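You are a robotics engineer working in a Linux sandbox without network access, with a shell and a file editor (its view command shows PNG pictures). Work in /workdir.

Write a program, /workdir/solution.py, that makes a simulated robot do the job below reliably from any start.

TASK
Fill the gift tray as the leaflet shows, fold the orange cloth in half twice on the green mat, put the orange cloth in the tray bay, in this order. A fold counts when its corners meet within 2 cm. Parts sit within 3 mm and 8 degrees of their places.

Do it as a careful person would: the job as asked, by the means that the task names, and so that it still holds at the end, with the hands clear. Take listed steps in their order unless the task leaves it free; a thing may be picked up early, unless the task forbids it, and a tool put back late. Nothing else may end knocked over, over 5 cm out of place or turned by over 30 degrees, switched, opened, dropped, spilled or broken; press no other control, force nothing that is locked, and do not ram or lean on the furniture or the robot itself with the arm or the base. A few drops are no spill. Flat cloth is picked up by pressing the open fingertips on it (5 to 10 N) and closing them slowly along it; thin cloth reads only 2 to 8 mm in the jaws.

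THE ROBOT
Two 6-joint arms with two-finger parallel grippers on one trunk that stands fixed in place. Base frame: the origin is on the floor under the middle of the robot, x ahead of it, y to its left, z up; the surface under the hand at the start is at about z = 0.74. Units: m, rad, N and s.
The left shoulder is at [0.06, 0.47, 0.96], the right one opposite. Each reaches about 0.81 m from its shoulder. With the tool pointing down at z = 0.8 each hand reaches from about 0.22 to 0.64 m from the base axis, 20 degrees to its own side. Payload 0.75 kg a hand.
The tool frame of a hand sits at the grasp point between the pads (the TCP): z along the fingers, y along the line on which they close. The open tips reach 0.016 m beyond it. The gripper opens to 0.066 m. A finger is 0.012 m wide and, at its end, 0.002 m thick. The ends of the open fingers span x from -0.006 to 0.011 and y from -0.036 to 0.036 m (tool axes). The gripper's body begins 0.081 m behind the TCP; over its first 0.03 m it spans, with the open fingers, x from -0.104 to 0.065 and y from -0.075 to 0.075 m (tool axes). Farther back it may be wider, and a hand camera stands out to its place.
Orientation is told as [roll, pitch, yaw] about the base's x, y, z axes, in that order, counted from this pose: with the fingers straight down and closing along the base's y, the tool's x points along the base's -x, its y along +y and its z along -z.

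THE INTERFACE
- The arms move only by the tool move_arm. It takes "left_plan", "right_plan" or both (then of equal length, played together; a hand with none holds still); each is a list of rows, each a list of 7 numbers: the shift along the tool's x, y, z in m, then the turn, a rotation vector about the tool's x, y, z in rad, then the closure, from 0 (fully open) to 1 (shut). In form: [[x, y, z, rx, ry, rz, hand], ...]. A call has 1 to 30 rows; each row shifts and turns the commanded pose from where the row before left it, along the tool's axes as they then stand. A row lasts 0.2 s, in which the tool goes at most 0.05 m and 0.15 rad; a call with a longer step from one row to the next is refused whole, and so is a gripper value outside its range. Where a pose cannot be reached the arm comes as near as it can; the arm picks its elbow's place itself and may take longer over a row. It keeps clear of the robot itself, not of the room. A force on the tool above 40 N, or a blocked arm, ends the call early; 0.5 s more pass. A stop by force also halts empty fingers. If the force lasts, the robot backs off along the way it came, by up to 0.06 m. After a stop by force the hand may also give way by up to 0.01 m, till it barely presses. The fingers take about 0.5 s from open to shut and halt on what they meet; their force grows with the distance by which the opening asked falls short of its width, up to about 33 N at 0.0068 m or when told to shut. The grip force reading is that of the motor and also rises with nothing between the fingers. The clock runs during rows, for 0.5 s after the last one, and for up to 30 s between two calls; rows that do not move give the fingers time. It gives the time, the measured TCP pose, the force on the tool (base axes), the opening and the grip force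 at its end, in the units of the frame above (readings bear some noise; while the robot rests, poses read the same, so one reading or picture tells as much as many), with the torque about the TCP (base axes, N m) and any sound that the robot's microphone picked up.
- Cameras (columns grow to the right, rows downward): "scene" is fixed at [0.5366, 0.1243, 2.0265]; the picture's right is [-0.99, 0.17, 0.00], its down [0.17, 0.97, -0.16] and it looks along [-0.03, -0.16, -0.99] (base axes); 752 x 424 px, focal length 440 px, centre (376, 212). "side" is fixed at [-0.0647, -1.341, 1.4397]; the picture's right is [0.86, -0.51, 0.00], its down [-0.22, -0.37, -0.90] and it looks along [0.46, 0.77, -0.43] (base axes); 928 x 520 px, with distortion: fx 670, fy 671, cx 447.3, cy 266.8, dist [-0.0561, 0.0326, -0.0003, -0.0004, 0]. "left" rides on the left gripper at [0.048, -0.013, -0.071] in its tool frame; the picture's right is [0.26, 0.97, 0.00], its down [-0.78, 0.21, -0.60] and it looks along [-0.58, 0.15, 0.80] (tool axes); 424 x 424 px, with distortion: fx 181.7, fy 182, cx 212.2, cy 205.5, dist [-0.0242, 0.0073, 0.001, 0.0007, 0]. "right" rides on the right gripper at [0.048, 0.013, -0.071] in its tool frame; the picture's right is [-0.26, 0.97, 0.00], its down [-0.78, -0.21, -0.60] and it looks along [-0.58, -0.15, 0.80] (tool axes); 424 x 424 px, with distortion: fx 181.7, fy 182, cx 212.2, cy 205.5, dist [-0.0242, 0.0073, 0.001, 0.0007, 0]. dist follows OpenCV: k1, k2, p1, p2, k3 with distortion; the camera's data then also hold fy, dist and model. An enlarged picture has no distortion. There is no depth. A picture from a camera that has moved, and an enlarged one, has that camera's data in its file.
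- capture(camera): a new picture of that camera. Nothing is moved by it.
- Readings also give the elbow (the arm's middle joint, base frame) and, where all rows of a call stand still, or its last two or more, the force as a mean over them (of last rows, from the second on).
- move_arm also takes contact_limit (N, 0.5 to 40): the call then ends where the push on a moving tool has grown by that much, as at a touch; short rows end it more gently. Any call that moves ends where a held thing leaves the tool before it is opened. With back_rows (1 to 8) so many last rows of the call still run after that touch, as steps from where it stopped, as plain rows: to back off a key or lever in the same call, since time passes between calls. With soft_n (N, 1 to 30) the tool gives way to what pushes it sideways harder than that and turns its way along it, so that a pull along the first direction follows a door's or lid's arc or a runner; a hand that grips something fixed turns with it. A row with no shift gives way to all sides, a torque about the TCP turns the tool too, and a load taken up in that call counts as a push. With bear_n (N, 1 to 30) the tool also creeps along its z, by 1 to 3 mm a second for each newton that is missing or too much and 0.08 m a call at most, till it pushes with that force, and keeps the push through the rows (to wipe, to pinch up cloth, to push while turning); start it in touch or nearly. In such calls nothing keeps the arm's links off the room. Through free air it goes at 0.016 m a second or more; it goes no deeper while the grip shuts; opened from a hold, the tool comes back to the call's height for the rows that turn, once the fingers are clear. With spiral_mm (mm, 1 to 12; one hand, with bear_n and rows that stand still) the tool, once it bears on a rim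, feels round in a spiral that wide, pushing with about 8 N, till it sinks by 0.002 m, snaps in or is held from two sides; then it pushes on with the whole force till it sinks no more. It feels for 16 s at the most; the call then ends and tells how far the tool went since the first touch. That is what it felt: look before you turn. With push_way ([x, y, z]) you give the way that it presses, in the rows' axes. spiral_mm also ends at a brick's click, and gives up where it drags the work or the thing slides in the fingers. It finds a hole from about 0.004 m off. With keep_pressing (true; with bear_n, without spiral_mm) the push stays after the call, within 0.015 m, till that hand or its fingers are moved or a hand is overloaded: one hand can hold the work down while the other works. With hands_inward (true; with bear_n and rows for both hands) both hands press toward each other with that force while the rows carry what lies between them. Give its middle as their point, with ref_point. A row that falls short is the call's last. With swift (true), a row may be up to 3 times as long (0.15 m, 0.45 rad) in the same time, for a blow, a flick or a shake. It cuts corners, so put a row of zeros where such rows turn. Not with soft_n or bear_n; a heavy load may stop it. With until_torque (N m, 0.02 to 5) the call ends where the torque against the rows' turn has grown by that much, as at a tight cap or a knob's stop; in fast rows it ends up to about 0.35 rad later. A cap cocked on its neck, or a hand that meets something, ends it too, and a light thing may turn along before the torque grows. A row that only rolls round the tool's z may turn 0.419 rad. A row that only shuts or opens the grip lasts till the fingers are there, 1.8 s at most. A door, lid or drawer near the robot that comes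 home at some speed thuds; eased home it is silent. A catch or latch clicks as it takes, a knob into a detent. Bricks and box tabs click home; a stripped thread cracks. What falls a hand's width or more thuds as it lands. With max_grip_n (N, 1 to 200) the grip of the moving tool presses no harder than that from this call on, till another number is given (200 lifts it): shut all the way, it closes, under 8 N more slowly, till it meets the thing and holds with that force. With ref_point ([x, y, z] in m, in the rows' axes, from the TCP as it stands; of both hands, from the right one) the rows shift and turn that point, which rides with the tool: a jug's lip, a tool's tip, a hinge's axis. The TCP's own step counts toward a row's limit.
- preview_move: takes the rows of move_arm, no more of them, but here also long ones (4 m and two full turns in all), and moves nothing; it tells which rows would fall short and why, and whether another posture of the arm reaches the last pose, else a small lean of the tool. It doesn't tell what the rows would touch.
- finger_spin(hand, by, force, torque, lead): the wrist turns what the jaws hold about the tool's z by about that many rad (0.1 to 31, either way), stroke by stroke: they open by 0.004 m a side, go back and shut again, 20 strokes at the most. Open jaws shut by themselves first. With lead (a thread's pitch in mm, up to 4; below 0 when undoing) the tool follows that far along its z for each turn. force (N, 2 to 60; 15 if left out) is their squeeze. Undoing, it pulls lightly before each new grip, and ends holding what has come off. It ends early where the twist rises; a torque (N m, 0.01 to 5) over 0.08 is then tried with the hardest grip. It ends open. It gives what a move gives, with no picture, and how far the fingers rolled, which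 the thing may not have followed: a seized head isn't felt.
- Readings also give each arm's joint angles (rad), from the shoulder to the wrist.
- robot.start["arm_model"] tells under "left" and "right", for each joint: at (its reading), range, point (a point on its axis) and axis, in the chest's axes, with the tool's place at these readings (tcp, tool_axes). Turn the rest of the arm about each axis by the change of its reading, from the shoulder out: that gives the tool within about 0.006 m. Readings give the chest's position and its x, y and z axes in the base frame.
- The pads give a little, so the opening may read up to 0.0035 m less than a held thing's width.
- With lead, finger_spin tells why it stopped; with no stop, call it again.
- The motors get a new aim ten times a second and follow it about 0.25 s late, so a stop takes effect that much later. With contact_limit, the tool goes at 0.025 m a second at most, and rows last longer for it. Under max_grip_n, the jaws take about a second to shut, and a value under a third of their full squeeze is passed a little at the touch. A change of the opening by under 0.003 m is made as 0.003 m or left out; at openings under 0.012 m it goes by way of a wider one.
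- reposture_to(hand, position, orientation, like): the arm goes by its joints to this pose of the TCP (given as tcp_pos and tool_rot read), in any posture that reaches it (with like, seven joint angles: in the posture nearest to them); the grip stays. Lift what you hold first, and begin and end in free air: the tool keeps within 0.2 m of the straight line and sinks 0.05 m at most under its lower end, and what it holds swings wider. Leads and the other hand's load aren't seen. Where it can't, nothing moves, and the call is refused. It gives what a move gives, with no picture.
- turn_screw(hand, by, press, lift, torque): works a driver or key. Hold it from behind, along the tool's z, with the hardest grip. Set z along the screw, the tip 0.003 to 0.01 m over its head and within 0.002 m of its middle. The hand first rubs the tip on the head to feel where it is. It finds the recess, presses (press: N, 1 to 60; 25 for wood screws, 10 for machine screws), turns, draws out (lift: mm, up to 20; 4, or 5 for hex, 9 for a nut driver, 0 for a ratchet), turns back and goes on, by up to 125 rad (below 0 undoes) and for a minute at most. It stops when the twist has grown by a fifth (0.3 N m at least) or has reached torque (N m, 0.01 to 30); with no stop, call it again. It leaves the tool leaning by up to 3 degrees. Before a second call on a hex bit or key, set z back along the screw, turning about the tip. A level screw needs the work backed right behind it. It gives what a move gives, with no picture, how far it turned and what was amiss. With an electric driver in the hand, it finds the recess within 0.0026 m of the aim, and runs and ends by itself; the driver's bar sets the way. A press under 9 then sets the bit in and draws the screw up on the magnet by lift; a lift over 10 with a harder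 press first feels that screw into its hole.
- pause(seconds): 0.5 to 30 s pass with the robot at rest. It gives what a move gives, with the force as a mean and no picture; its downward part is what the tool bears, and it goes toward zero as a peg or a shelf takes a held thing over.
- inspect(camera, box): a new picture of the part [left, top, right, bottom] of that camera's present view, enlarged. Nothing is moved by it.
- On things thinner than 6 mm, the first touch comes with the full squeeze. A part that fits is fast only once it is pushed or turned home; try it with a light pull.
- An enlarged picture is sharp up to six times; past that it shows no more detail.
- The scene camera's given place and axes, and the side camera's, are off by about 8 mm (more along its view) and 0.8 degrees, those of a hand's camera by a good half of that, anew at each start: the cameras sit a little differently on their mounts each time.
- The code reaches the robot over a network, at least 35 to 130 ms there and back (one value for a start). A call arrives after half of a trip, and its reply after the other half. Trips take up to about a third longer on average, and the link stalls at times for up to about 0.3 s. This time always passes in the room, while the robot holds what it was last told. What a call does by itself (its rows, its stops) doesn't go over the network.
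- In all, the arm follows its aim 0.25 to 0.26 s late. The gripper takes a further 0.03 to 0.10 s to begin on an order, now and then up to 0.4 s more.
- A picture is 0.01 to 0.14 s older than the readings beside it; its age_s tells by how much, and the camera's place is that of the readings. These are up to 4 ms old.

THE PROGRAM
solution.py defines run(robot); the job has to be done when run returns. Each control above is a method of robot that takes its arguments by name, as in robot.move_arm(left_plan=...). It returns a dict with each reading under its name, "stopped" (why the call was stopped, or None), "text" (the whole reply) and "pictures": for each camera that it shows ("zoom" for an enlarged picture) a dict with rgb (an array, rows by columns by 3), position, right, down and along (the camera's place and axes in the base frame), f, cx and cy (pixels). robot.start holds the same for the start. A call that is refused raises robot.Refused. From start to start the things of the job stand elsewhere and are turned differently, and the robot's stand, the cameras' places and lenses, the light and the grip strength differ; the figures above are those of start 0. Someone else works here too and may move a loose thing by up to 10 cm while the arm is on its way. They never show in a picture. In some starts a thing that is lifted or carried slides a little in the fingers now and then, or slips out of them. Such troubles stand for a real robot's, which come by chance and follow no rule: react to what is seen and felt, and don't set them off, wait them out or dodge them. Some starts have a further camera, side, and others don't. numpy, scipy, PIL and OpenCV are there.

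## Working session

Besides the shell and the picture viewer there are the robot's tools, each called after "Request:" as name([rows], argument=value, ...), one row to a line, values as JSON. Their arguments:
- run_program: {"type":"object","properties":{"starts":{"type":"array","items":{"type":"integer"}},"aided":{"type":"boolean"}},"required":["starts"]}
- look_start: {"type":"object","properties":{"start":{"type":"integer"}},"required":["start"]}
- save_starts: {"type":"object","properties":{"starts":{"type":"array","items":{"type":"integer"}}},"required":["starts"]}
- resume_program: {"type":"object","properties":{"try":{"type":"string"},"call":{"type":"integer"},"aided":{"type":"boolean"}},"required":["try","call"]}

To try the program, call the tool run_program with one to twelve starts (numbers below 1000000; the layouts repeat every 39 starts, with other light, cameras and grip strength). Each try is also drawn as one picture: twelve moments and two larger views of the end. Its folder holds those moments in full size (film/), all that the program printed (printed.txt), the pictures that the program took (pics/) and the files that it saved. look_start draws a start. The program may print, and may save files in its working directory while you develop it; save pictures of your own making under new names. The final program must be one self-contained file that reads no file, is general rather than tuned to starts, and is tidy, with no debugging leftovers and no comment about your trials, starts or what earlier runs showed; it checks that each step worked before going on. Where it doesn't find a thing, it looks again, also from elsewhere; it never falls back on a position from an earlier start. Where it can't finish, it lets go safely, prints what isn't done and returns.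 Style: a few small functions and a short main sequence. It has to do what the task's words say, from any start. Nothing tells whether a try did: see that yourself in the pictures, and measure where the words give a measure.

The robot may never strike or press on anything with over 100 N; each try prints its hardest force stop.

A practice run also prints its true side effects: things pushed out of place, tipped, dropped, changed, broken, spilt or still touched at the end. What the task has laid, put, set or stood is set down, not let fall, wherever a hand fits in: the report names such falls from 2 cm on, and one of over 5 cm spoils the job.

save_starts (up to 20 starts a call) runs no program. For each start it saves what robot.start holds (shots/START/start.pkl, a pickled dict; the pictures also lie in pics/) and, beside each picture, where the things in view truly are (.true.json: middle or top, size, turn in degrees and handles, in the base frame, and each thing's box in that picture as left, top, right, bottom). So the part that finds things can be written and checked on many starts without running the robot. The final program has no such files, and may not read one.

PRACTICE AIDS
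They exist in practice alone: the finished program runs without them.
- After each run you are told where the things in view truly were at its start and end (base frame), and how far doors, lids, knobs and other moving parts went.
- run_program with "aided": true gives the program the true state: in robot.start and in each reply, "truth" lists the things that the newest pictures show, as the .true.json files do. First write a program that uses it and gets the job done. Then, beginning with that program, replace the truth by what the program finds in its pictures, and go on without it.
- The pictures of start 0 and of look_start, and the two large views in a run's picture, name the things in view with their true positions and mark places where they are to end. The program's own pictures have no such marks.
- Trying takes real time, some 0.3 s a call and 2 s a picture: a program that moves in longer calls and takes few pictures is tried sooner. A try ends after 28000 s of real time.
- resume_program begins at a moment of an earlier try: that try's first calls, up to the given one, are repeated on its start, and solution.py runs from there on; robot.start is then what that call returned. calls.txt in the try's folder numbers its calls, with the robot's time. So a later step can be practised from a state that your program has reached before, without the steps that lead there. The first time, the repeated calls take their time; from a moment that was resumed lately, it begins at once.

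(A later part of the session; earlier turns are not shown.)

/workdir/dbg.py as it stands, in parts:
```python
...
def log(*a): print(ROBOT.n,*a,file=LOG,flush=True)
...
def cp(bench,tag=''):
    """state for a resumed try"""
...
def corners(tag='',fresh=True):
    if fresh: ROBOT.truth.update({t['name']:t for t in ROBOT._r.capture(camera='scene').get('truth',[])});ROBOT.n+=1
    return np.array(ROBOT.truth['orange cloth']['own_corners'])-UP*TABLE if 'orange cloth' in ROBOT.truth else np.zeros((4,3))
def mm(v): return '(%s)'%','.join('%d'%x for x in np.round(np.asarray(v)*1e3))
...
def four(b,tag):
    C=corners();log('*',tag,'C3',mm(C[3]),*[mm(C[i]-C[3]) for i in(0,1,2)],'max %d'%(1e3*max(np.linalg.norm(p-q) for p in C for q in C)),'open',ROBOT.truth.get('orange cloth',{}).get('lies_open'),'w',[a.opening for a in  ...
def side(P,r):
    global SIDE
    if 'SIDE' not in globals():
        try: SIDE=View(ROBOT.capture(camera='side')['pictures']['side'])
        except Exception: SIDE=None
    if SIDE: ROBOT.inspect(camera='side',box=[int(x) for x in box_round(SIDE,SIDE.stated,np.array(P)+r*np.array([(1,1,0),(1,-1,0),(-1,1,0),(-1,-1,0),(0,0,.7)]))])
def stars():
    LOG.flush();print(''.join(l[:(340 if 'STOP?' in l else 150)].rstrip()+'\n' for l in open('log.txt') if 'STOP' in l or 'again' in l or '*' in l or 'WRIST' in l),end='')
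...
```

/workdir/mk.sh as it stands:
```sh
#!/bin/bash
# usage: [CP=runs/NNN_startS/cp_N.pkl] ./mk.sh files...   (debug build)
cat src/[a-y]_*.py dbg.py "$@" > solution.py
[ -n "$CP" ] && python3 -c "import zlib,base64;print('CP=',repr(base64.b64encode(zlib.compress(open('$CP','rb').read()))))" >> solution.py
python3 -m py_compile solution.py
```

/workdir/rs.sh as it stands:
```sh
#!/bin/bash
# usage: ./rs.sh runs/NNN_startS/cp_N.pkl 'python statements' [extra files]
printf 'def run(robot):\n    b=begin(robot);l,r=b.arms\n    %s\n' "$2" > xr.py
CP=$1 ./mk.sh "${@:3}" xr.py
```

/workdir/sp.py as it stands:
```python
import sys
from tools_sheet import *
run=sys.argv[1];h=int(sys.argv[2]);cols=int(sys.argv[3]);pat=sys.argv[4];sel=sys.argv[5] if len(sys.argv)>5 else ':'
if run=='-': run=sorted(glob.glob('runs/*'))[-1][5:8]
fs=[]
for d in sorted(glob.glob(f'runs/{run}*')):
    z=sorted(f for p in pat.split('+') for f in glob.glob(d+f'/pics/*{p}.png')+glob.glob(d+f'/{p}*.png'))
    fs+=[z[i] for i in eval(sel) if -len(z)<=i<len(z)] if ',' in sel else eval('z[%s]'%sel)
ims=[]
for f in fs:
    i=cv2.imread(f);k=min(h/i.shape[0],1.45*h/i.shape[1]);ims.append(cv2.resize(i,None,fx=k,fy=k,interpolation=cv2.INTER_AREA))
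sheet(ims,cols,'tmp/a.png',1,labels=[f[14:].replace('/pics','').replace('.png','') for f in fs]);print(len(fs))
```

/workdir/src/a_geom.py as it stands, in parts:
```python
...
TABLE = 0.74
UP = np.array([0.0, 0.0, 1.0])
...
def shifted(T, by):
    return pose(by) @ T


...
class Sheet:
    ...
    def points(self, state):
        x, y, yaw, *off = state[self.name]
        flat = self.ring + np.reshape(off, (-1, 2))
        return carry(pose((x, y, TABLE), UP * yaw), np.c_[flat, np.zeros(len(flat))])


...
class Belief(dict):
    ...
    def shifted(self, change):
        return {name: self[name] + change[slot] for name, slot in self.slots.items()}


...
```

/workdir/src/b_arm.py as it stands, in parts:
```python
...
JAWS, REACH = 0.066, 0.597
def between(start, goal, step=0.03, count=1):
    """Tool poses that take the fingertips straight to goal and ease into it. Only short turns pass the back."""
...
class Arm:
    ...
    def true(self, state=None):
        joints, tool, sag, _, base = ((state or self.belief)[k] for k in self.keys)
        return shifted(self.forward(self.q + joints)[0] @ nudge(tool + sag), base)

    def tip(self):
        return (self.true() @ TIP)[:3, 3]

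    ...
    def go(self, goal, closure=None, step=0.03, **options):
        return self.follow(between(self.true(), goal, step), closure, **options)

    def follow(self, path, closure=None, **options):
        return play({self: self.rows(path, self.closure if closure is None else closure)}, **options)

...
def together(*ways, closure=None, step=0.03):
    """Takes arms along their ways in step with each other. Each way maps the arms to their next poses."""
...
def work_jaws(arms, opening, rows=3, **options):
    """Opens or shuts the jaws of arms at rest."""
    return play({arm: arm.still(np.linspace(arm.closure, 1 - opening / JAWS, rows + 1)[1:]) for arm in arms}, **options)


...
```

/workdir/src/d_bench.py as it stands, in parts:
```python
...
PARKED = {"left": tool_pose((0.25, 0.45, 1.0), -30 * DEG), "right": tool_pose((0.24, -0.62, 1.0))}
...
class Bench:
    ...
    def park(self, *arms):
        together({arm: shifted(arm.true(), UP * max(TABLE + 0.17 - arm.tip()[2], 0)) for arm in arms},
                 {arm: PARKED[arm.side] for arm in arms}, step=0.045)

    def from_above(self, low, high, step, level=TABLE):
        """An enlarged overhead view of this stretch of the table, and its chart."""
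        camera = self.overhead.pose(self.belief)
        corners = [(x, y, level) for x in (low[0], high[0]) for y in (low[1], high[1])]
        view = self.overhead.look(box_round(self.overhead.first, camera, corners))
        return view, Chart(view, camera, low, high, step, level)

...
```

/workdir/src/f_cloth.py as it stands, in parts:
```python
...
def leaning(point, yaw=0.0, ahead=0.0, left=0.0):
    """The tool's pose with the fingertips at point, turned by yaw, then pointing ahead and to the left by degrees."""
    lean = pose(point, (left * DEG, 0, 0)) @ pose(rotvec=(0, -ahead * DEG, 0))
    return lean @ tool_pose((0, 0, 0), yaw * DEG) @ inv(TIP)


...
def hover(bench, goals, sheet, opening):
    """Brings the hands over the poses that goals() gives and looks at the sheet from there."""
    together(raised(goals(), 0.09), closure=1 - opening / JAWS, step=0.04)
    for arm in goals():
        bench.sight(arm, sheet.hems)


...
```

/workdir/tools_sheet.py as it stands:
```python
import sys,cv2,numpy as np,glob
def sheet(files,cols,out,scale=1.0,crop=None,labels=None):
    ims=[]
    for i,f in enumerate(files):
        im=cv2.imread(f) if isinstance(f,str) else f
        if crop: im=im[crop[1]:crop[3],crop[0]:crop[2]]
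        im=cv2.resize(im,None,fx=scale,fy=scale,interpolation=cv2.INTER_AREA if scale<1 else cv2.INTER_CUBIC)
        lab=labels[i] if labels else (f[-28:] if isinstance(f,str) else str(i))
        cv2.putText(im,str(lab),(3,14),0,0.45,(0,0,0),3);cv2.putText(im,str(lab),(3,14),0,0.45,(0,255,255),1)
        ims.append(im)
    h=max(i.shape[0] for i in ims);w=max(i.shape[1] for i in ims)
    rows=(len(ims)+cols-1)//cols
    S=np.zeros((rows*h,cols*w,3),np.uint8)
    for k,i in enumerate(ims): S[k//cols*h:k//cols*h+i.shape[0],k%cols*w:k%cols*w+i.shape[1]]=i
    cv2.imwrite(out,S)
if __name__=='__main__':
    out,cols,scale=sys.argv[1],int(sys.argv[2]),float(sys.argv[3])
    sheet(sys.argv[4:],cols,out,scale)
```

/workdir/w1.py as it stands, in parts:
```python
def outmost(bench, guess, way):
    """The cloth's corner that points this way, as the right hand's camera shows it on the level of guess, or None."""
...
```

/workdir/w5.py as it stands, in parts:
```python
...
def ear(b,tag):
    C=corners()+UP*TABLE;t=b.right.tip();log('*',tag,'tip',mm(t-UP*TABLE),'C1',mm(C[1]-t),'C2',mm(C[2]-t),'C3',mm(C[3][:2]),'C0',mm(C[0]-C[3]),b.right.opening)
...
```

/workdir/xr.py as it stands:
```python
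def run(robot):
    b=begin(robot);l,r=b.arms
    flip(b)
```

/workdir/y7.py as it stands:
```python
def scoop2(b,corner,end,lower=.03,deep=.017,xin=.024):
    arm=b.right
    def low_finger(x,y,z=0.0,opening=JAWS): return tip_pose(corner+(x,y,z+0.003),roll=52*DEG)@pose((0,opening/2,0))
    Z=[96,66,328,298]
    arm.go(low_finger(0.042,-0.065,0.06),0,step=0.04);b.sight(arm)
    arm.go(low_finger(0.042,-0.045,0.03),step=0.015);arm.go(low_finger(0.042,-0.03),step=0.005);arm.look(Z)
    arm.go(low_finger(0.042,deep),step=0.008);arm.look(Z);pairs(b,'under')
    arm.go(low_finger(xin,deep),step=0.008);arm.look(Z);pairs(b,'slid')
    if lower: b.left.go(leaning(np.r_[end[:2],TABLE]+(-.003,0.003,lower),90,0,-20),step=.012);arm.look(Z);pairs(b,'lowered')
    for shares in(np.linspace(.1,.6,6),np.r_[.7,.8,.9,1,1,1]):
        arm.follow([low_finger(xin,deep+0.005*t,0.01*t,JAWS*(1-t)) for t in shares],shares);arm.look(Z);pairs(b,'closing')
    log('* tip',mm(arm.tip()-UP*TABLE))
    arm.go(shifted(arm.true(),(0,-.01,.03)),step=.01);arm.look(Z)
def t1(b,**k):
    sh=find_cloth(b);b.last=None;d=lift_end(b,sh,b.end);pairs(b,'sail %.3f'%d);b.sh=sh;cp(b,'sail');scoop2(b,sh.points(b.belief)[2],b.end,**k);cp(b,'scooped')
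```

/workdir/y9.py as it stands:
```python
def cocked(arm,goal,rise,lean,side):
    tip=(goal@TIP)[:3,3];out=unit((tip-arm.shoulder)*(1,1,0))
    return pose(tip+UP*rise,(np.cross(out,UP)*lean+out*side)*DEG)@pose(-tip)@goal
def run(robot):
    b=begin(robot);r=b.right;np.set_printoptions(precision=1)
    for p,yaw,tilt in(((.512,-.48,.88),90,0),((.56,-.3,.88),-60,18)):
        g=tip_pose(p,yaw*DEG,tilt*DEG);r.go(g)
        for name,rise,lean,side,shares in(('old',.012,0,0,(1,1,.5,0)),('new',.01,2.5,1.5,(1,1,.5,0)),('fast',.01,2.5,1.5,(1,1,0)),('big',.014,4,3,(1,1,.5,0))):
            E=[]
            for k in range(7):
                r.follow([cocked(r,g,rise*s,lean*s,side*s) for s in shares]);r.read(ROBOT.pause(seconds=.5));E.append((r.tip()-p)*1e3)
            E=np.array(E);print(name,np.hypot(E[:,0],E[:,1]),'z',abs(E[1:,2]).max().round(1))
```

View /workdir/tmp/a.png

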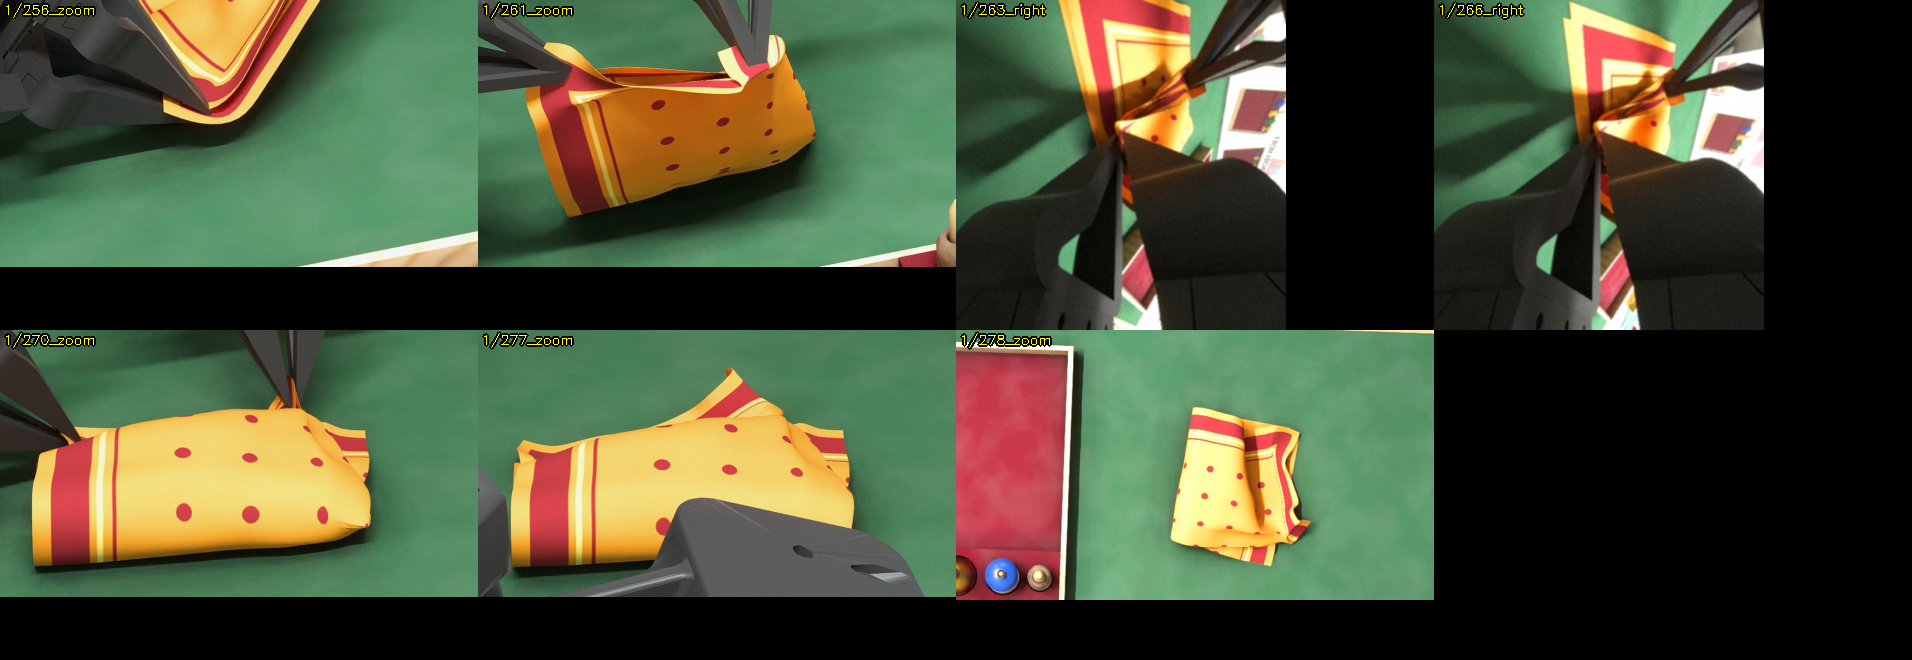

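```bash
cd /workdir; cat z3.py; grep -n "^def " z4.py z6.py y1.py y2.py y3.py y4.py y6.py y7.py y9.py x2[0-9].py | cut -c1-170; grep -H "END\|BAY" runs/*/printed.txt | cut -c1-170 | tail -40
```

```text
def ear(b,tag,r=.05,low=False):
    a=b.right;C=corners()+UP*TABLE;t=(a.true()@TIP@pose((0,-a.opening/2 if low else 0,0)))[:3,3];print(tag,'tip',mm(t-UP*TABLE),'C1',mm(C[1]-t),'C2',mm(C[2]-t),a.opening,a.force);side([C[1]-UP*.01],r)
def scoop2(b,corner):
    arm=b.right
    def low_finger(x,y,z=0.0,opening=JAWS): return tip_pose(corner+(x,y,z+0.003),roll=52*DEG)@pose((0,opening/2,0))
    print('pred',mm(corner))
    arm.go(low_finger(0.042,-0.065,0.06),0,step=0.04);b.sight(arm)
    arm.go(low_finger(0.042,-0.045,0.03),step=0.015);arm.go(low_finger(0.042,-0.03),step=0.005);ear(b,'before',low=True)
    arm.follow(between(arm.true(),low_finger(0.042,0.017),0.008));ear(b,'under',low=True)
    arm.go(low_finger(0.024,0.017),step=0.008);ear(b,'across',low=True)
    for shares in (np.linspace(.1,.7,7),np.r_[.8,.9,1,1,1]):
        arm.follow([low_finger(0.024,0.017+0.005*t,0.01*t,JAWS*(1-t)) for t in shares],shares);ear(b,'shut',low=True)
_tog=together
def spy(b):
    global together
    def together(*a,**k): _tog(*a,**k);ear(b,'flip')
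z4.py:1:def outmost(bench, guess, way):
z4.py:10:def scoop3(b,corner,dx=.014,deep=.02,h=.005):
z4.py:25:def flip(b,span,dx=.012,short=.026):
z4.py:40:def flip(b,span,dx=.012,short=.026,low=.012,sweep=.03,pitch=30):
z6.py:1:def lift2(b,sheet,end,out=.012,opening=.036):
z6.py:9:def flip(b,dx=.014,short=.026,low=.012,sweep=.03,pitch=30,pull=.012):
y1.py:3:def run(robot):
y2.py:3:def run(robot):
y3.py:1:def run(robot):
y4.py:1:def hands2(b,span,centre,height,yaw=0.,slack=.003,ahead=0):
y4.py:4:def rel(b,tag):
y4.py:6:def hoist(b,span,y=.145,x0=.255):
y4.py:9:def trace_lay(b,span,ways,y=.145,x0=.255):
y4.py:12:def variant(b,span,name,ways,y=.145,x0=.24,slack=.003):
y4.py:18:def flat(w): return [(s,h,0) for s,h,a in w]
y6.py:1:def H(b,span,x,y,height,ahead,side,left_side=-42):
y6.py:3:def aim(b,span,tag):
y6.py:6:def arc(b,span=.119):
y6.py:15:def loop_at(): t=ROBOT.truth['orange cloth'];return mm(np.array(t['centre'])-UP*TABLE),mm(t['size']) if 'size' in t else list(t)
y6.py:16:def arc2(b,ways,span=.119):
y7.py:1:def scoop2(b,corner,end,lower=.03,deep=.017,xin=.024):
y7.py:14:def t1(b,**k):
y9.py:1:def cocked(arm,goal,rise,lean,side):
y9.py:4:def run(robot):
x20.py:1:def topcal(x):
x20.py:3:def topmap(x,c,r=.24):
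x20.py:12:def extent(P,m,v):
x20.py:15:def lay(P,s0,n,turn,way=LAY,roll=0,step=.012):
x20.py:17:def fold_1(x,mode,roll=0):
x20.py:31:def strip(x):
x20.py:35:def fold_2(x,mode,roll=0):
x21.py:1:def mid(x,back=.168):
x21.py:5:def spread(x,n,tag):
x21.py:7:def one_lay(x,a,s0,n,yaw,way=LAY,roll=0,z0=0):
x21.py:15:def fold_2one(x,tucks,at,w0,way=-1):
x21.py:25:def along(x,u,tag):
x21.py:28:def finish2(x,way=1,roll=0,grow=.003,lay_way=None):
x21.py:34:def fold_2seq(x,lift=.025,inl=.022,inr=.03,w0=.048,f=3):
x21.py:48:def walk(x,steps,w1=.004,back=.168):
x21.py:58:def take2(x,w0=.034,h=.002,inl=.022,inr=.025):
x21.py:63:def iron(x):
x22.py:2:def fold_1y(x,roll=0):
x22.py:15:def flip(x,spin,H=.14,off=.006,w0=.036):
x22.py:26:def double(x,w0=.046,inset=.025,f=3,way=-1,roll=0):
x22.py:35:def swing(x,H=.04,w0=.036,end=180,shrink=0,pics=(.25,.5,.75),lead=0,pin=False):
x23.py:1:def fin(x,w0=.036):
x23.py:6:def sw(x,*ways,tag=True):
x23.py:18:def rep(x,tag):
x23.py:21:def letgo(x,a,pics=True):
x23.py:26:def spine_at(x,y):
x23.py:28:def rehang(x,t=.5,w0=.05,inside=.014,H=.19,to=None,way=LAY,f=3):
x23.py:34:def corner_O(x):
x23.py:36:def path_to(a,ways,yaw,step=.012,roll=0):
x23.py:42:def by_corner(x,inside=.02,w0=.06):
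x23.py:48:def rolled(x,t=.5,w0=.05,inside=.008,roll=8,H=.19,f=3):
x24.py:1:def fin2(x,w0=.036):
x24.py:6:def sw2(x,*ways,tag=True):
x24.py:17:def rep(x,tag):
x24.py:20:def by_loop(x,t=.5,w0=.05,inside=.012,f=2,H=.07,mode='pressed'):
x25.py:1:def sw3(x,a,*ways,tag=True):
x25.py:13:def rep(x,tag,a=None):
x25.py:22:def fold_1k(x,keep,taut=.002):
x26.py:1:def edges(x,tag):
x26.py:4:def grip1(x,s=1):
x26.py:12:def hang1(x,taut,ys,way=LAY,pic=False,s=1):
x26.py:17:def away(x,a):
x27.py:3:def grip2(x):
x27.py:10:def hang2(x,taut=-.003,way=LAY2,skew=0):
x27.py:15:def fin_pose(x,an,dr,h,ld):
x27.py:18:def sw4(x,*ways,tag=True):
x27.py:28:def rep(x,tag,a=None):
x28.py:1:def hang3(x,xs=.47,ys=.15,taut=-.003,way=LAY2):
x28.py:8:def repinch(x,w0=.036,h=.007,dx=0,pic=True):
x28.py:11:def sail(x,*ways):
x28.py:15:def pairs(x,tag):
x28.py:18:def lpath(x,ways,yaw=-90*DEG,least=15*DEG):
x28.py:24:def peek(x,a,P,r):
x28.py:26:def low_finger(p,w,roll,yaw=0,tilt=0):
x28.py:28:def scoop(x,w=.066,roll=52*DEG,entry=.042,ex=.024,ey=.022,h=.003,rise=.01,pic=True):
x28.py:35:def glide(goals,step=.015,turn=.09):
x28.py:44:def two(x,c,h,half,lean=35*DEG,roll=0,ang=90*DEG):
x28.py:47:def hoist(x,pic=True):
x28.py:53:def four(x,tag):
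x28.py:56:def js(x): return ' '.join(str(np.round(a.q[3:]/DEG).astype(int)) for a in (x.l,x.r))
x28.py:57:def slay(x,x0=.46,yc=0,roll=20,grow=.005,knee=(.185,.165),end=.034,pic=True):
x28.py:65:def take_loop(x,inside=.04,w=.054,h=-.002,pic=True,c0=(.38,0,0)):
x28.py:70:def to_bay(x,pic=True,drag=.02):
x29.py:1:def rp(p,roll,pitch,yaw=0):
x29.py:3:def repinch2(x,w0=.036,h=.007,pic=False):
x29.py:8:def flipy(x,ex=.024,top=(-.135,.155),pic=True,xl=.42,**kw):
x29.py:16:def finish_flip(x,ex=.024,end=(.036,.02),roll=-20,pic=True):
x29.py:24:def loop_y(x,inside=.035,w=.05,h=-.002,pic=True,c0=(.39,-.03,0),t=.5):
x29.py:29:def drag(x,H=.05,D=.07):
x29.py:35:def rows_checked(a,path,closures):
runs/030_start15/printed.txt:END (0,-4,0) (-5,-9,0)
runs/030_start20/printed.txt:END (-1,-2,-2) (1,-8,-1)
runs/030_start30/printed.txt:END (-21,-3,-18) (-10,-5,-12)
runs/059_start30/printed.txt:BAY C3 325,-67,0 C0(-13,-2,1) C1(-18,12,4) C2(-17,2,5) max 22
runs/060_start30/printed.txt:BAY C3 442,-527,15 C0(-20,-8,-8) C1(-7,-18,18) C2(-1,-23,20) max 37
runs/062_start30/printed.txt:END C3 327,-6,0 C0(-8,4,1) C1(13,-11,10) C2(-4,-26,7) max 31
runs/063_start20/printed.txt:END C3 341,135,0 C0(28,19,0) C1(-30,-5,18) C2(19,-9,23) max 65
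runs/063_start27/printed.txt:END C3 318,54,0 C0(-11,-4,4) C1(51,-41,32) C2(12,-38,41) max 77
runs/063_start30/printed.txt:END C3 449,189,3 C0(-66,-48,2) C1(-46,-167,3) C2(-56,-228,-3) max 235
runs/064_start20/printed.txt:END C3 306,16,0 C0(-3,10,1) C1(17,35,0) C2(6,28,0) max 39
runs/080_start16/printed.txt:257 * BAY C3 (299,-261,5) (-19,-9,0) (-15,-2,1) (-14,-9,2) max 21 w [0.0198, 0.0244]
runs/081_start1/printed.txt:239 * BAY C3 (311,-193,5) (-27,-18,1) (0,-15,5) (-16,-22,1) max 32 w [0.0199, 0.0244]
runs/081_start20/printed.txt:231 * BAY C3 (315,-229,19) (0,-3,-1) (-14,-319,-14) (17,-131,9) max 319 w [0.02, 0.0244]
runs/081_start26/printed.txt:248 * BAY C3 (373,-339,5) (-28,-1,0) (-13,-9,1) (-31,-11,6) max 33 w [0.0199, 0.0238]
runs/081_start27/printed.txt:391 * BAY C3 (350,-402,5) (-15,-7,1) (-20,-13,1) (-21,-9,1) max 23 w [0.0194, 0.024]
runs/085_start27/printed.txt:END C3 (355,-408) (-22,-12) (-24,-16) (-22,-8) max 27 0.024
runs/086_start27/printed.txt:END C3 (370,-407) (-14,-19) (-9,-13) (-11,-15) max 17 0.0242
runs/087_start27/printed.txt:END C3 (330,-430) (-32,-18) (-31,-27) (-36,-21) max 39 0.0238
runs/088_start27/printed.txt:END C3 (372,-407) (-12,-9) (-14,-3) (-9,5) max 19 0.0245
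```

```bash
cd /workdir; cat runs/102_start1/printed.txt | cut -c1-200 | head; grep "\*" runs/081_start1/log.txt | tail -8| cut -c1-200; python3 sp.py 102 400 3 right+zoom :6
```

```text
211 * pred (-9,-5,-9) tri (-1,-5,-5) C2 (-8,-13,0) z (21,21)
215 STOP stopped in row 7 (right hand): the force on the tool passed its limit  (431,26,832) (348,-34,773)
217 * shut tip (361,-30,15) C1 (-18,-5,10) C2 (-27,-15,13) C3 (284,282) C0 (4,6,0) 0.002
218 * span 0.106
221 * hung tip (315,-134,157) C1 (-17,1,10) C2 (-18,-1,20) C3 (324,89) C0 (3,4,0) 0.0017
225 * C3 (324,89) (5,4,0) seen (9,-2)
228 * C3 (321,75) (6,7,3) seen False
229 STOP stopped in row 14 (left hand): the arm was blocked; the commanded pose (561,142,761) (374,101,798)
230 * laid tip (383,119,52) C1 (49,70,-50) C2 (-16,3,4) C3 (323,61) C0 (16,22,0) 0.0017
232 WRIST right 43 0.552 [  75.   55.   64.  -56.   44. -170.]
195 * laid right (312,-38,1) (1,8,1) left (286,299,0) (3,4,0) w [0.0196, 0.0202]
217 * seen False Y (310,52) ear (-10,7,16)
220 * seen (6,-3) Y (313,74) ear (-10,5,15)
225 * FOLD2 C3 (304,74,0) (5,6,1) (38,9,1) (26,8,1) max 39 w [0.0199, 0.0202]
232 * shut C3 (304,70,0) (4,7,1) (36,12,1) (23,10,0) max 37 w [0.0199, 0.0022]
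235 * drag C3 (312,-193,5) (-27,-18,3) (0,-17,5) (-14,-21,2) max 32 w [0.0199, 0.0022]
239 * BAY C3 (311,-193,5) (-27,-18,1) (0,-15,5) (-16,-22,1) max 32 w [0.0199, 0.0244]
6
```

View /workdir/tmp/a.png

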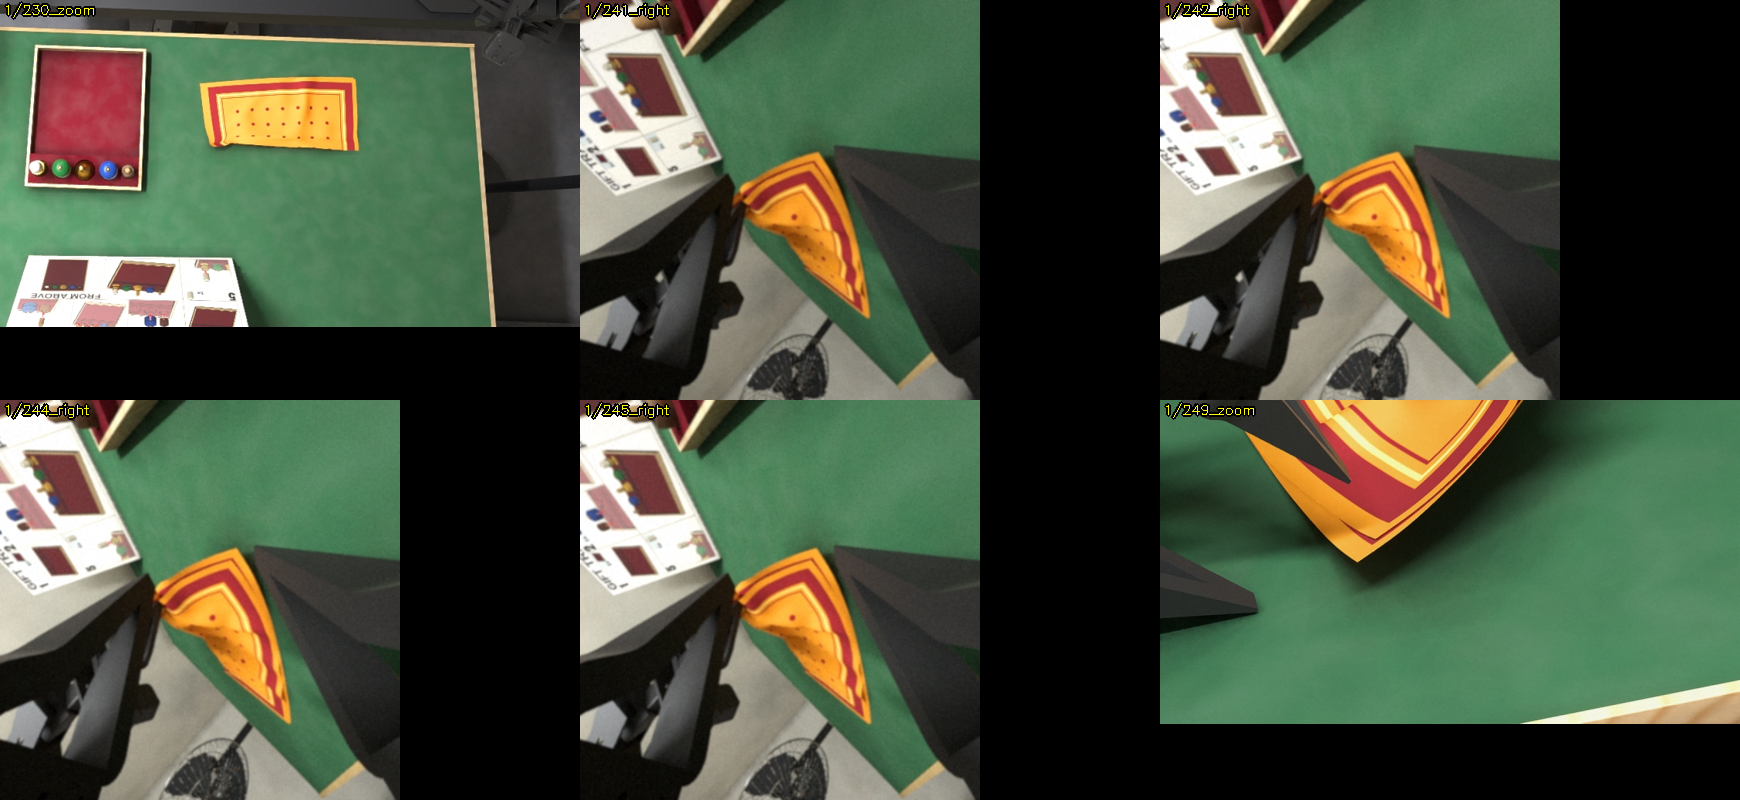

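```bash
cd /workdir; grep -H "laid right" runs/0[7-9]*/log.txt | cut -c6-110 | tail -24; grep -h "pred" runs/09*/log.txt runs/10*/log.txt | cut -c1-100
```

```text
073_start16/log.txt:197 * laid right (334,-28,8) (-46,7,-16) left (294,304,1) (-8,5,1) w [0.0202, 0.0196]
076_start16/log.txt:197 * laid right (312,-27,0) (-4,6,0) left (298,310,1) (-3,2,1) w [0.0196, 0.0204]
076_start16/log.txt:228 * laid right (314,8,23) (-5,3,6) left (312,58,1) (-1,4,1) w [0.0016, 0.0016]
081_start1/log.txt:195 * laid right (312,-38,1) (1,8,1) left (286,299,0) (3,4,0) w [0.0196, 0.0202]
081_start20/log.txt:187 * laid right (318,8,1) (-3,15,1) left (314,296,15) (18,40,-19) w [0.0204, 0.0204]
081_start26/log.txt:204 * laid right (312,-32,0) (-7,5,0) left (298,302,1) (-4,0,1) w [0.0204, 0.0204]
081_start27/log.txt:347 * laid right (317,-28,1) (-4,8,1) left (302,307,1) (4,4,1) w [0.0202, 0.0204]
210 * pred (-2,-1,-1) tri (4,-5,-3) C2 (-4,-8,1) z (9,10)
211 * pred (-1,-1,7) tri (6,-10,4) C2 (-2,-7,-1) z (1,0)
211 * pred (-5,-1,-8) tri (1,-8,1) C2 (-7,-7,0) z (16,16)
211 * pred (-9,-5,-9) tri (-1,-5,-5) C2 (-8,-13,0) z (21,21)
```

```bash
cd /workdir; cat > w7.py <<'E'
def d12(tag):
    C=corners();log('*',tag,'C1',mm(C[1]),'C1-C2',mm(C[1]-C[2]),'C0-C3',mm(C[0]-C[3]))
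def lift3(b,sheet,end,pin=-.012,inn=-.008,opening=.04,high=.09,h=0.,back=-.025,lean=-20):
    arm,end=b.left,np.r_[end[:2],TABLE]+(pin,inn,0)
    def jaws(w,z): return leaning(end+(w/2,0,z),90,0,lean)
    arm.go(leaning(end+(0,0.1,0.1),0,0,-10),step=0.045)
    hover(b,lambda:{arm:jaws(opening,0)},sheet,opening)
    arm.follow(between(arm.true(),jaws(opening,.02),.015)+between(jaws(opening,.02),jaws(opening,h),.004));side([end],.05)
    O=np.r_[np.linspace(opening,0,11)[1:],0,0];arm.follow([jaws(w,h) for w in O],1-O/JAWS);d12('pinched %.4f'%arm.opening);side([end],.05)
    b.depth=arm.tip()[0]-sheet.points(b.belief)[2,0];log('* depth %.3f'%b.depth)
    arm.go(leaning(end+(back,0.01,high),90,0,lean),step=0.012);d12('sail');side([end+(-.06,0,.03)],.1)
E
./rs.sh runs/081_start1/cp_195.pkl 'sh=find_cloth(b);b.last=None;lift3(b,sh,b.end,back=-.01);b.sh=sh;cp(b);stars()' w1.py w5.py w7.py
```

```text
(no output)
```

Request:
resume_program(try="081_start1", call=195, aided=true)

```text
start 1: the program ran to its end; ended at 307 s after 13 calls; force stops 0; side effects: gift cloth is still touched; picture: runs/106_start1/film.png
truly, at the start (base frame, m): incense stand middle [0.493, -0.096, 0.757], turned 58.0 degrees; blue powder jar middle [0.398, -0.11, 0.765], turned -89.0 degrees; brass bell middle [0.353, -0.034, 0.779], turned 152.0 degrees; green powder jar middle [0.579, -0.018, 0.765], turned -121.0 degrees; brass candlestick middle [0.477, -0.012, 0.763], turned -71.0 degrees; white candle middle [0.261, -0.127, 0.765], turned -165.0 degrees; stubby incense stick middle [0.26, -0.024, 0.758], turned -95.0 degrees; orange cloth middle [0.484, 0.206, 0.742], its own corners [[0.321, 0.377, 0.74], [0.307, 0.048, 0.74], [0.647, 0.033, 0.74],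 [0.661, 0.363, 0.74]], 100% lying open; green mat top [0.547, 0.02, 0.74], turned -90.0 degrees; tray bay top [0.365, -0.285, 0.745], turned -90.0 degrees; red-lined gift tray middle [0.396, -0.285, 0.752], turned -90.0 degrees
truly, at the end (base frame, m): incense stand middle [0.511, -0.191, 0.769], turned 57.0 degrees; blue powder jar middle [0.511, -0.232, 0.777], turned -80.0 degrees; brass bell middle [0.513, -0.283, 0.791], turned 151.0 degrees; green powder jar middle [0.511, -0.331, 0.777], turned 148.0 degrees; brass candlestick middle [0.512, -0.377, 0.775], turned -56.0 degrees; white candle middle [0.513, -0.377, 0.807], turned -166.0 degrees; stubby incense stick middle [0.512, -0.191, 0.792], turned -96.0 degrees; orange cloth middle [0.369, 0.14, 0.754], its own corners [[0.287, 0.301, 0.74], [0.329, -0.029, 0.752], [0.312, -0.041, 0.75], [0.284, 0.296, 0.74]], 42% lying open; green mat top [0.547, 0.02, 0.74], turned -90.0 degrees; tray bay top [0.365, -0.285, 0.745], turned -90.0 degrees; gold parcel middle [0.337, -0.675, 0.757], turned -85.0 degrees; red-lined gift tray middle [0.396, -0.285, 0.752], turned -90.0 degrees; wick packet middle [0.447, -0.675, 0.755], turned -93.0 degrees; teal box lid flap middle [0.412, -0.783, 0.741], turned to 0.0 degrees (shut 90.0, open 0.0); teal box left lid wing middle [0.276, -0.896, 0.741], turned to 0.0 degrees (shut 90.0, open 0.0); leaflet middle [0.781, -0.178, 0.873], turned -89.0 degrees
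truly, parts that move: teal box lid flap turns from 90 (shut) to 0 (open) degrees: 0 at the start, 0 to 0 on the way, 0 at the end; teal box left lid wing turns from 90 (shut) to 0 (open) degrees: 0 at the start, 0 to 0 on the way, 0 at the end; teal box lid turns from 90 (shut) to 0 (open) degrees: 0 at the start, 0 to 0 on the way, 0 at the end
204 * pinched 0.0017 C1 (321,-35,2) C1-C2 (5,7,2) C0-C3 (3,4,0)
205 * depth 0.127
207 * sail C1 (329,-29,12) C1-C2 (17,12,2) C0-C3 (3,5,0)
```

```bash
cd /workdir; python3 sp.py - 330 3 zoom 1:
```

```text
3
```

View /workdir/tmp/a.png

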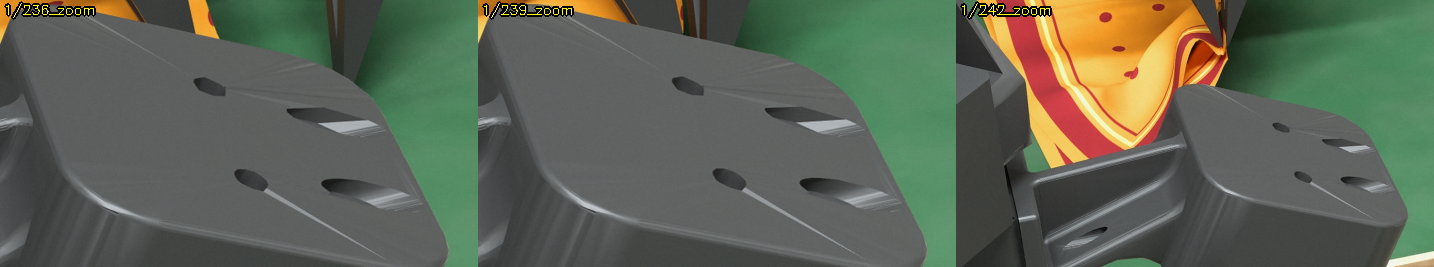

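```bash
cd /workdir; cat >> w7.py <<'E'
def flip(b,dx=.02,short=.014,more=.025,ly=90,pause=0):
    left,right=b.arms
    def hands(x,y,h,ry,ra,ly,la,ls,rise=0,k=1):
        return {right:leaning((x,y,TABLE+h),ry,ra,0),left:leaning((x+np.sqrt((span+k*more)**2-rise**2),y,TABLE+h+rise),ly,la,ls)}
    span=np.linalg.norm(left.tip()-right.tip());log('* span %.3f'%span);x,y=right.tip()[:2];corner=np.array([0.30,0.06,TABLE+.002])
    together(hands((x+.31)/2,y-.015,.07,115,52,65,0,-35,.03,.5),hands(.31,(y-.135)/2,.12,150,52,30,0,-42,.01),hands(.305,-.135,.155,185,50,0,12,-45),step=.012)
    b.robot.pause(seconds=1);ear(b,'hung');side([right.tip()+(.06,0,-.04)],.1);log('* span %.3f'%np.linalg.norm(left.tip()-right.tip()))
    together(*[hands(corner[0]+dx,corner[1]-s,*r) for s,*r in((.16,.115,215,48,10,5,-42),(.11,.07,248,45,40,0,-34),(.06,.04,266,45,70,0,-28))],step=.012)
    for s,*r in((short+.02,.028,268,45,ly-5,0,-26),(short,.018,268,45,ly,0,-25)):
        seen=outmost(b,corner+(0,.02,0),(-1,1,0));corner=corner if seen is None else seen
        C=corners();log('* C3',mm(C[3][:2]),mm(C[0]-C[3]),'seen',seen is not None and mm((seen-C[3])[:2]))
        together(hands(corner[0]+dx,corner[1]-s,*r),step=0.012)
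    ear(b,'laid');side([right.tip()+(.06,0,-.02)],.09);t=right.tip();cp(b,'laid')
    work_jaws(b.arms,.016,3);ear(b,'open')
    together({left:shifted(left.true(),UP*.04),right:shifted(right.true(),(-.035,0,.004))},step=.01)
    together({left:shifted(left.true(),UP*.06),right:leaning(t+(-.01,0,.14),230,20,0)},{left:PARKED['left'],right:leaning(t+(0,-.1,.2),160,10,0)},{left:PARKED['left'],right:leaning(t+(-.03,-.2,.2),90,10,0)},step=.04);b.park(right)
    C=four(b,'FOLD2');log('* fell',mm((C[1]-t)[:2]),mm((C[2]-t)[:2]));b.from_above((.24,-.17),(.52,.14),.01);cp(b,'fold2');stars()
E
./rs.sh runs/102_start1/cp_218.pkl 'flip(b)' w1.py w5.py w7.py
```

```text
(no output)
```

Request:
resume_program(try="102_start1", call=218, aided=true)

```text
start 1: the program ran to its end; ended at 361 s after 22 calls; force stops 0; side effects: none; picture: runs/107_start1/film.png
truly, at the start (base frame, m): incense stand middle [0.493, -0.096, 0.757], turned 58.0 degrees; blue powder jar middle [0.398, -0.11, 0.765], turned -89.0 degrees; brass bell middle [0.353, -0.034, 0.779], turned 152.0 degrees; green powder jar middle [0.579, -0.018, 0.765], turned -121.0 degrees; brass candlestick middle [0.477, -0.012, 0.763], turned -71.0 degrees; white candle middle [0.261, -0.127, 0.765], turned -165.0 degrees; stubby incense stick middle [0.26, -0.024, 0.758], turned -95.0 degrees; orange cloth middle [0.484, 0.206, 0.742], its own corners [[0.321, 0.377, 0.74], [0.307, 0.048, 0.74], [0.647, 0.033, 0.74], [0.661, 0.363, 0.74]], 100% lying open; green mat top [0.547, 0.02, 0.74], turned -90.0 degrees; tray bay top [0.365, -0.285, 0.745], turned -90.0 degrees; red-lined gift tray middle [0.396, -0.285, 0.752], turned -90.0 degrees
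truly, at the end (base frame, m): incense stand middle [0.511, -0.191, 0.769], turned 57.0 degrees; blue powder jar middle [0.511, -0.232, 0.777], turned -80.0 degrees; brass bell middle [0.513, -0.283, 0.791], turned 151.0 degrees; green powder jar middle [0.511, -0.331, 0.777], turned 148.0 degrees; brass candlestick middle [0.512, -0.377, 0.775], turned -56.0 degrees; white candle middle [0.513, -0.377, 0.807], turned -166.0 degrees; stubby incense stick middle [0.512, -0.191, 0.792], turned -96.0 degrees; orange cloth middle [0.407, 0.016, 0.751], its own corners [[0.327, 0.079, 0.741], [0.341, 0.061, 0.742], [0.344, 0.071, 0.745], [0.315, 0.068, 0.74]], 20% lying open; green mat top [0.547, 0.02, 0.74], turned -90.0 degrees; tray bay top [0.365, -0.285, 0.745], turned -90.0 degrees; gold parcel middle [0.337, -0.675, 0.757], turned -85.0 degrees; wick packet middle [0.447, -0.675, 0.755], turned -93.0 degrees; teal box lid flap middle [0.412, -0.783, 0.741], turned to 0.0 degrees (shut 90.0, open 0.0); teal box left lid wing middle [0.276, -0.896, 0.741], turned to 0.0 degrees (shut 90.0, open 0.0); teal box lid middle [0.412, -0.899, 0.741], turned to 0.0 degrees (shut 90.0, open 0.0)
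truly, parts that move: teal box lid flap turns from 90 (shut) to 0 (open) degrees: 0 at the start, 0 to 0 on the way, 0 at the end; teal box left lid wing turns from 90 (shut) to 0 (open) degrees: 0 at the start, 0 to 0 on the way, 0 at the end; teal box lid turns from 90 (shut) to 0 (open) degrees: 0 at the start, 0 to 0 on the way, 0 at the end
218 * span 0.106
221 * hung tip (310,-136,157) C1 (-17,1,9) C2 (-18,1,21) C3 (315,72) C0 (4,4,0) 0.002
223 * span 0.115
226 * C3 (314,68) (5,6,3) seen (8,-1)
229 * C3 (314,69) (8,7,5) seen (9,0)
231 * laid tip (348,50,18) C1 (-18,1,7) C2 (-22,11,13) C3 (314,69) C0 (9,10,1) 0.0028
233 STOP?  time_s: 344.8 | left_tcp_pos: [0.4897, 0.0806, 0.7735] | left_tool_rot: [0.108, 0.476, 1.751] | left_contact_force: [11.6, -7.2, -5.4] | left_mean force: [10.5, -7.35, -2.43] | left_torque: [0.07, 0.1, -0.12] | left_grip_width: 0.0056 | left_gripper_force: 0.0 | left_joint angles: [0.597, 0.88, 0.0, 1.237, 0.567, 0.841, 1.976]
234 * open tip (359,44,18) C1 (-15,11,1) C2 (-16,15,4) C3 (315,68) C0 (12,11,3) 0.0056
235 STOP?  time_s: 346.1 | left_tcp_pos: [0.4904, 0.0798, 0.8028] | left_tool_rot: [0.108, 0.476, 1.752] | left_contact_force: [4.2, -2.2, -6.1] | left_torque: [-0.05, -0.04, 0.04] | left_grip_width: 0.0157 | left_gripper_force: 0.1 | left_joint angles: [0.599, 0.829, 0.0, 1.225, 0.541, 0.892, 2.021] | left_elbow: [0.2759, 0.3229, 1.1189]
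239 * FOLD2 C3 (315,68,0) (12,11,1) (26,-7,2) (29,3,5) max 29 open 0.2 w [0.0157, 0.0154]
239 * fell (-7,11) (-4,21)
```

```bash
cd /workdir; python3 sp.py - 330 3 zoom
```

```text
4
```

View /workdir/tmp/a.png

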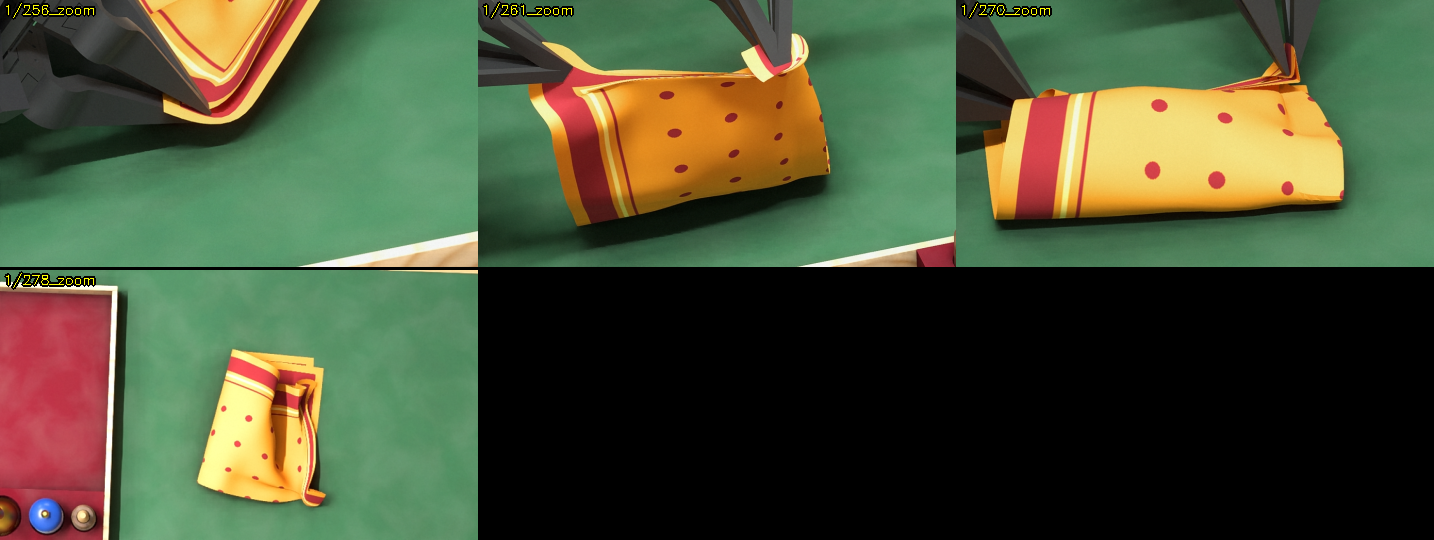

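```bash
cd /workdir; grep -H "strip\|sail" runs/0[78]*/log.txt | cut -c6-120 | tail -12; grep "STOP?" runs/107_start1/log.txt | head -1 | cut -c300-400; grep -n "" runs/107_start1/calls.txt | tail -14 | cut -c1-260; awk '$1>=170 && $1<=187' runs/081_start20/log.txt | cut -c1-200; ls runs/081_start20/pics | tail -30 | tr '\n' ' '
```

```text
076_start16/log.txt:206 * sail 0.135 right (314,-30,7) (-3,7,-2) left (300,305,1) (-3,2,1) w [0.0016, 0.0204]
079_start16/log.txt:201 * strip (314,-32,0) (297,310,0) far right (3,-25,0)
079_start16/log.txt:206 * sail 0.135 right (318,-32,8) (-3,7,-3) left (300,304,1) (-4,2,1) w [0.0016, 0.0204]
079_start16/log.txt:206 checkpoint sail
081_start1/log.txt:199 strip (319,-42,0) (295,303,0) far right (9,-23,0)
081_start1/log.txt:203 checkpoint sail 0.129
081_start20/log.txt:191 strip (322,-2,0) (328,130,0) far right (22,1,0)
081_start20/log.txt:195 checkpoint sail 0.119
081_start26/log.txt:208 strip (311,-32,0) (296,305,0) far right (16,-16,0)
081_start26/log.txt:212 checkpoint sail 0.131
081_start27/log.txt:351 strip (314,-31,0) (301,310,0) far right (6,-22,0)
081_start27/log.txt:355 checkpoint sail 0.134
, 0.88, 0.0, 1.237, 0.567, 0.841, 1.976] | left_elbow: [0.28
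227:227 340.7 s move_arm
228:228 340.8 s capture
229:229 340.9 s capture
230:230 342.1 s move_arm
231:231 342.2 s capture
232:232 342.3 s inspect
233:233 344.8 s move_arm
234:234 344.9 s capture
235:235 346.1 s move_arm
236:236 352.8 s move_arm
237:237 356.0 s move_arm
238:238 360.4 s move_arm
239:239 360.6 s capture
240:240 360.7 s inspect
176 sight l tray0.7(69) fing1.0(147) stand0.6(20) blue ja0.6(17) green j0.8(13) bell0.4(35) candles1.0(7) stick0.1(15) h00.7(39) h20.9(14) h30.9(28) h50.4(20) h60.9(49) mat0.1(146) d [-2.5 -1.5 -1.8] 
177 sight r fing1.0(164) h11.0(39) h21.0(80) h31.0(58) h41.0(20) h50.4(5) h61.0(29) h70.7(14) mat0.1(46) d [-4.   0.  -3.3] [-0.2  1.6 -0. ] tip [476.1 -91.8 828.3] 
178 creased (16,-3) (3,-4) (4,-3) (-7,-36)
182 checkpoint pinched 0.295
187 * laid right (318,8,1) (-3,15,1) left (314,296,15) (18,40,-19) w [0.0204, 0.0204]
187 checkpoint fold1
227_right.json 227_right.png 230_right.json 230_right.png 235_right.json 235_right.png 239_right.json 239_right.png 240_scene.json 240_scene.png 242_right.json 242_right.png 243_scene.json 243_scene.png 248_scene.json 248_scene.png 249_zoom.json 249_zoom.png 250_zoom.json 250_zoom.png 252_right.json 252_right.png 255_scene.json 255_scene.png 258_scene.json 258_scene.png 262_scene.json 262_scene.png 263_zoom.json 263_zoom.png 
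```

```bash
cd /workdir; awk '$1>=160 && $1<=178' runs/081_start20/log.txt | cut -c1-200 | grep -v "^16[0-2]"; ls runs/081_start20/fit1[67]*; python3 - <<'E'
import cv2,numpy as np,glob
fs=sorted(glob.glob('runs/081_start20/fit17[3-7].jpg'))
ims=[cv2.imread(f) for f in fs];ims=[cv2.resize(i,(int(i.shape[1]*480/i.shape[0]),480)) for i in ims]
cv2.imwrite('tmp/a.png',np.hstack(ims));print(fs)
E
```

```text
163 sight l fing1.0(154) h00.8(41) h11.0(14) h31.0(14) h41.0(19) h51.0(25) h61.0(29) h71.0(53) mat0.4(203) d [-1.1 -0.3  1.4] [-0.4 -0.2  4.5] tip [336.5 213.  921.1] 
165 sight l tray0.9(68) fing1.0(150) stand0.6(21) blue ja0.7(19) green j0.9(15) bell0.8(33) candles1.0(6) stick0.8(17) h00.7(38) h11.0(16) h21.0(14) h31.0(29) h41.0(10) h50.7(49) mat0.1(94) d [ 8.4  4
166 flat (4,-10) (1,7) (1,8) (4,-9)
176 sight l tray0.7(69) fing1.0(147) stand0.6(20) blue ja0.6(17) green j0.8(13) bell0.4(35) candles1.0(7) stick0.1(15) h00.7(39) h20.9(14) h30.9(28) h50.4(20) h60.9(49) mat0.1(146) d [-2.5 -1.5 -1.8] 
177 sight r fing1.0(164) h11.0(39) h21.0(80) h31.0(58) h41.0(20) h50.4(5) h61.0(29) h70.7(14) mat0.1(46) d [-4.   0.  -3.3] [-0.2  1.6 -0. ] tip [476.1 -91.8 828.3] 
178 creased (16,-3) (3,-4) (4,-3) (-7,-36)
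runs/081_start20/fit163.jpg
runs/081_start20/fit165.jpg
runs/081_start20/fit174.jpg
runs/081_start20/fit176.jpg
runs/081_start20/fit177.jpg
['runs/081_start20/fit174.jpg', 'runs/081_start20/fit176.jpg', 'runs/081_start20/fit177.jpg']
```

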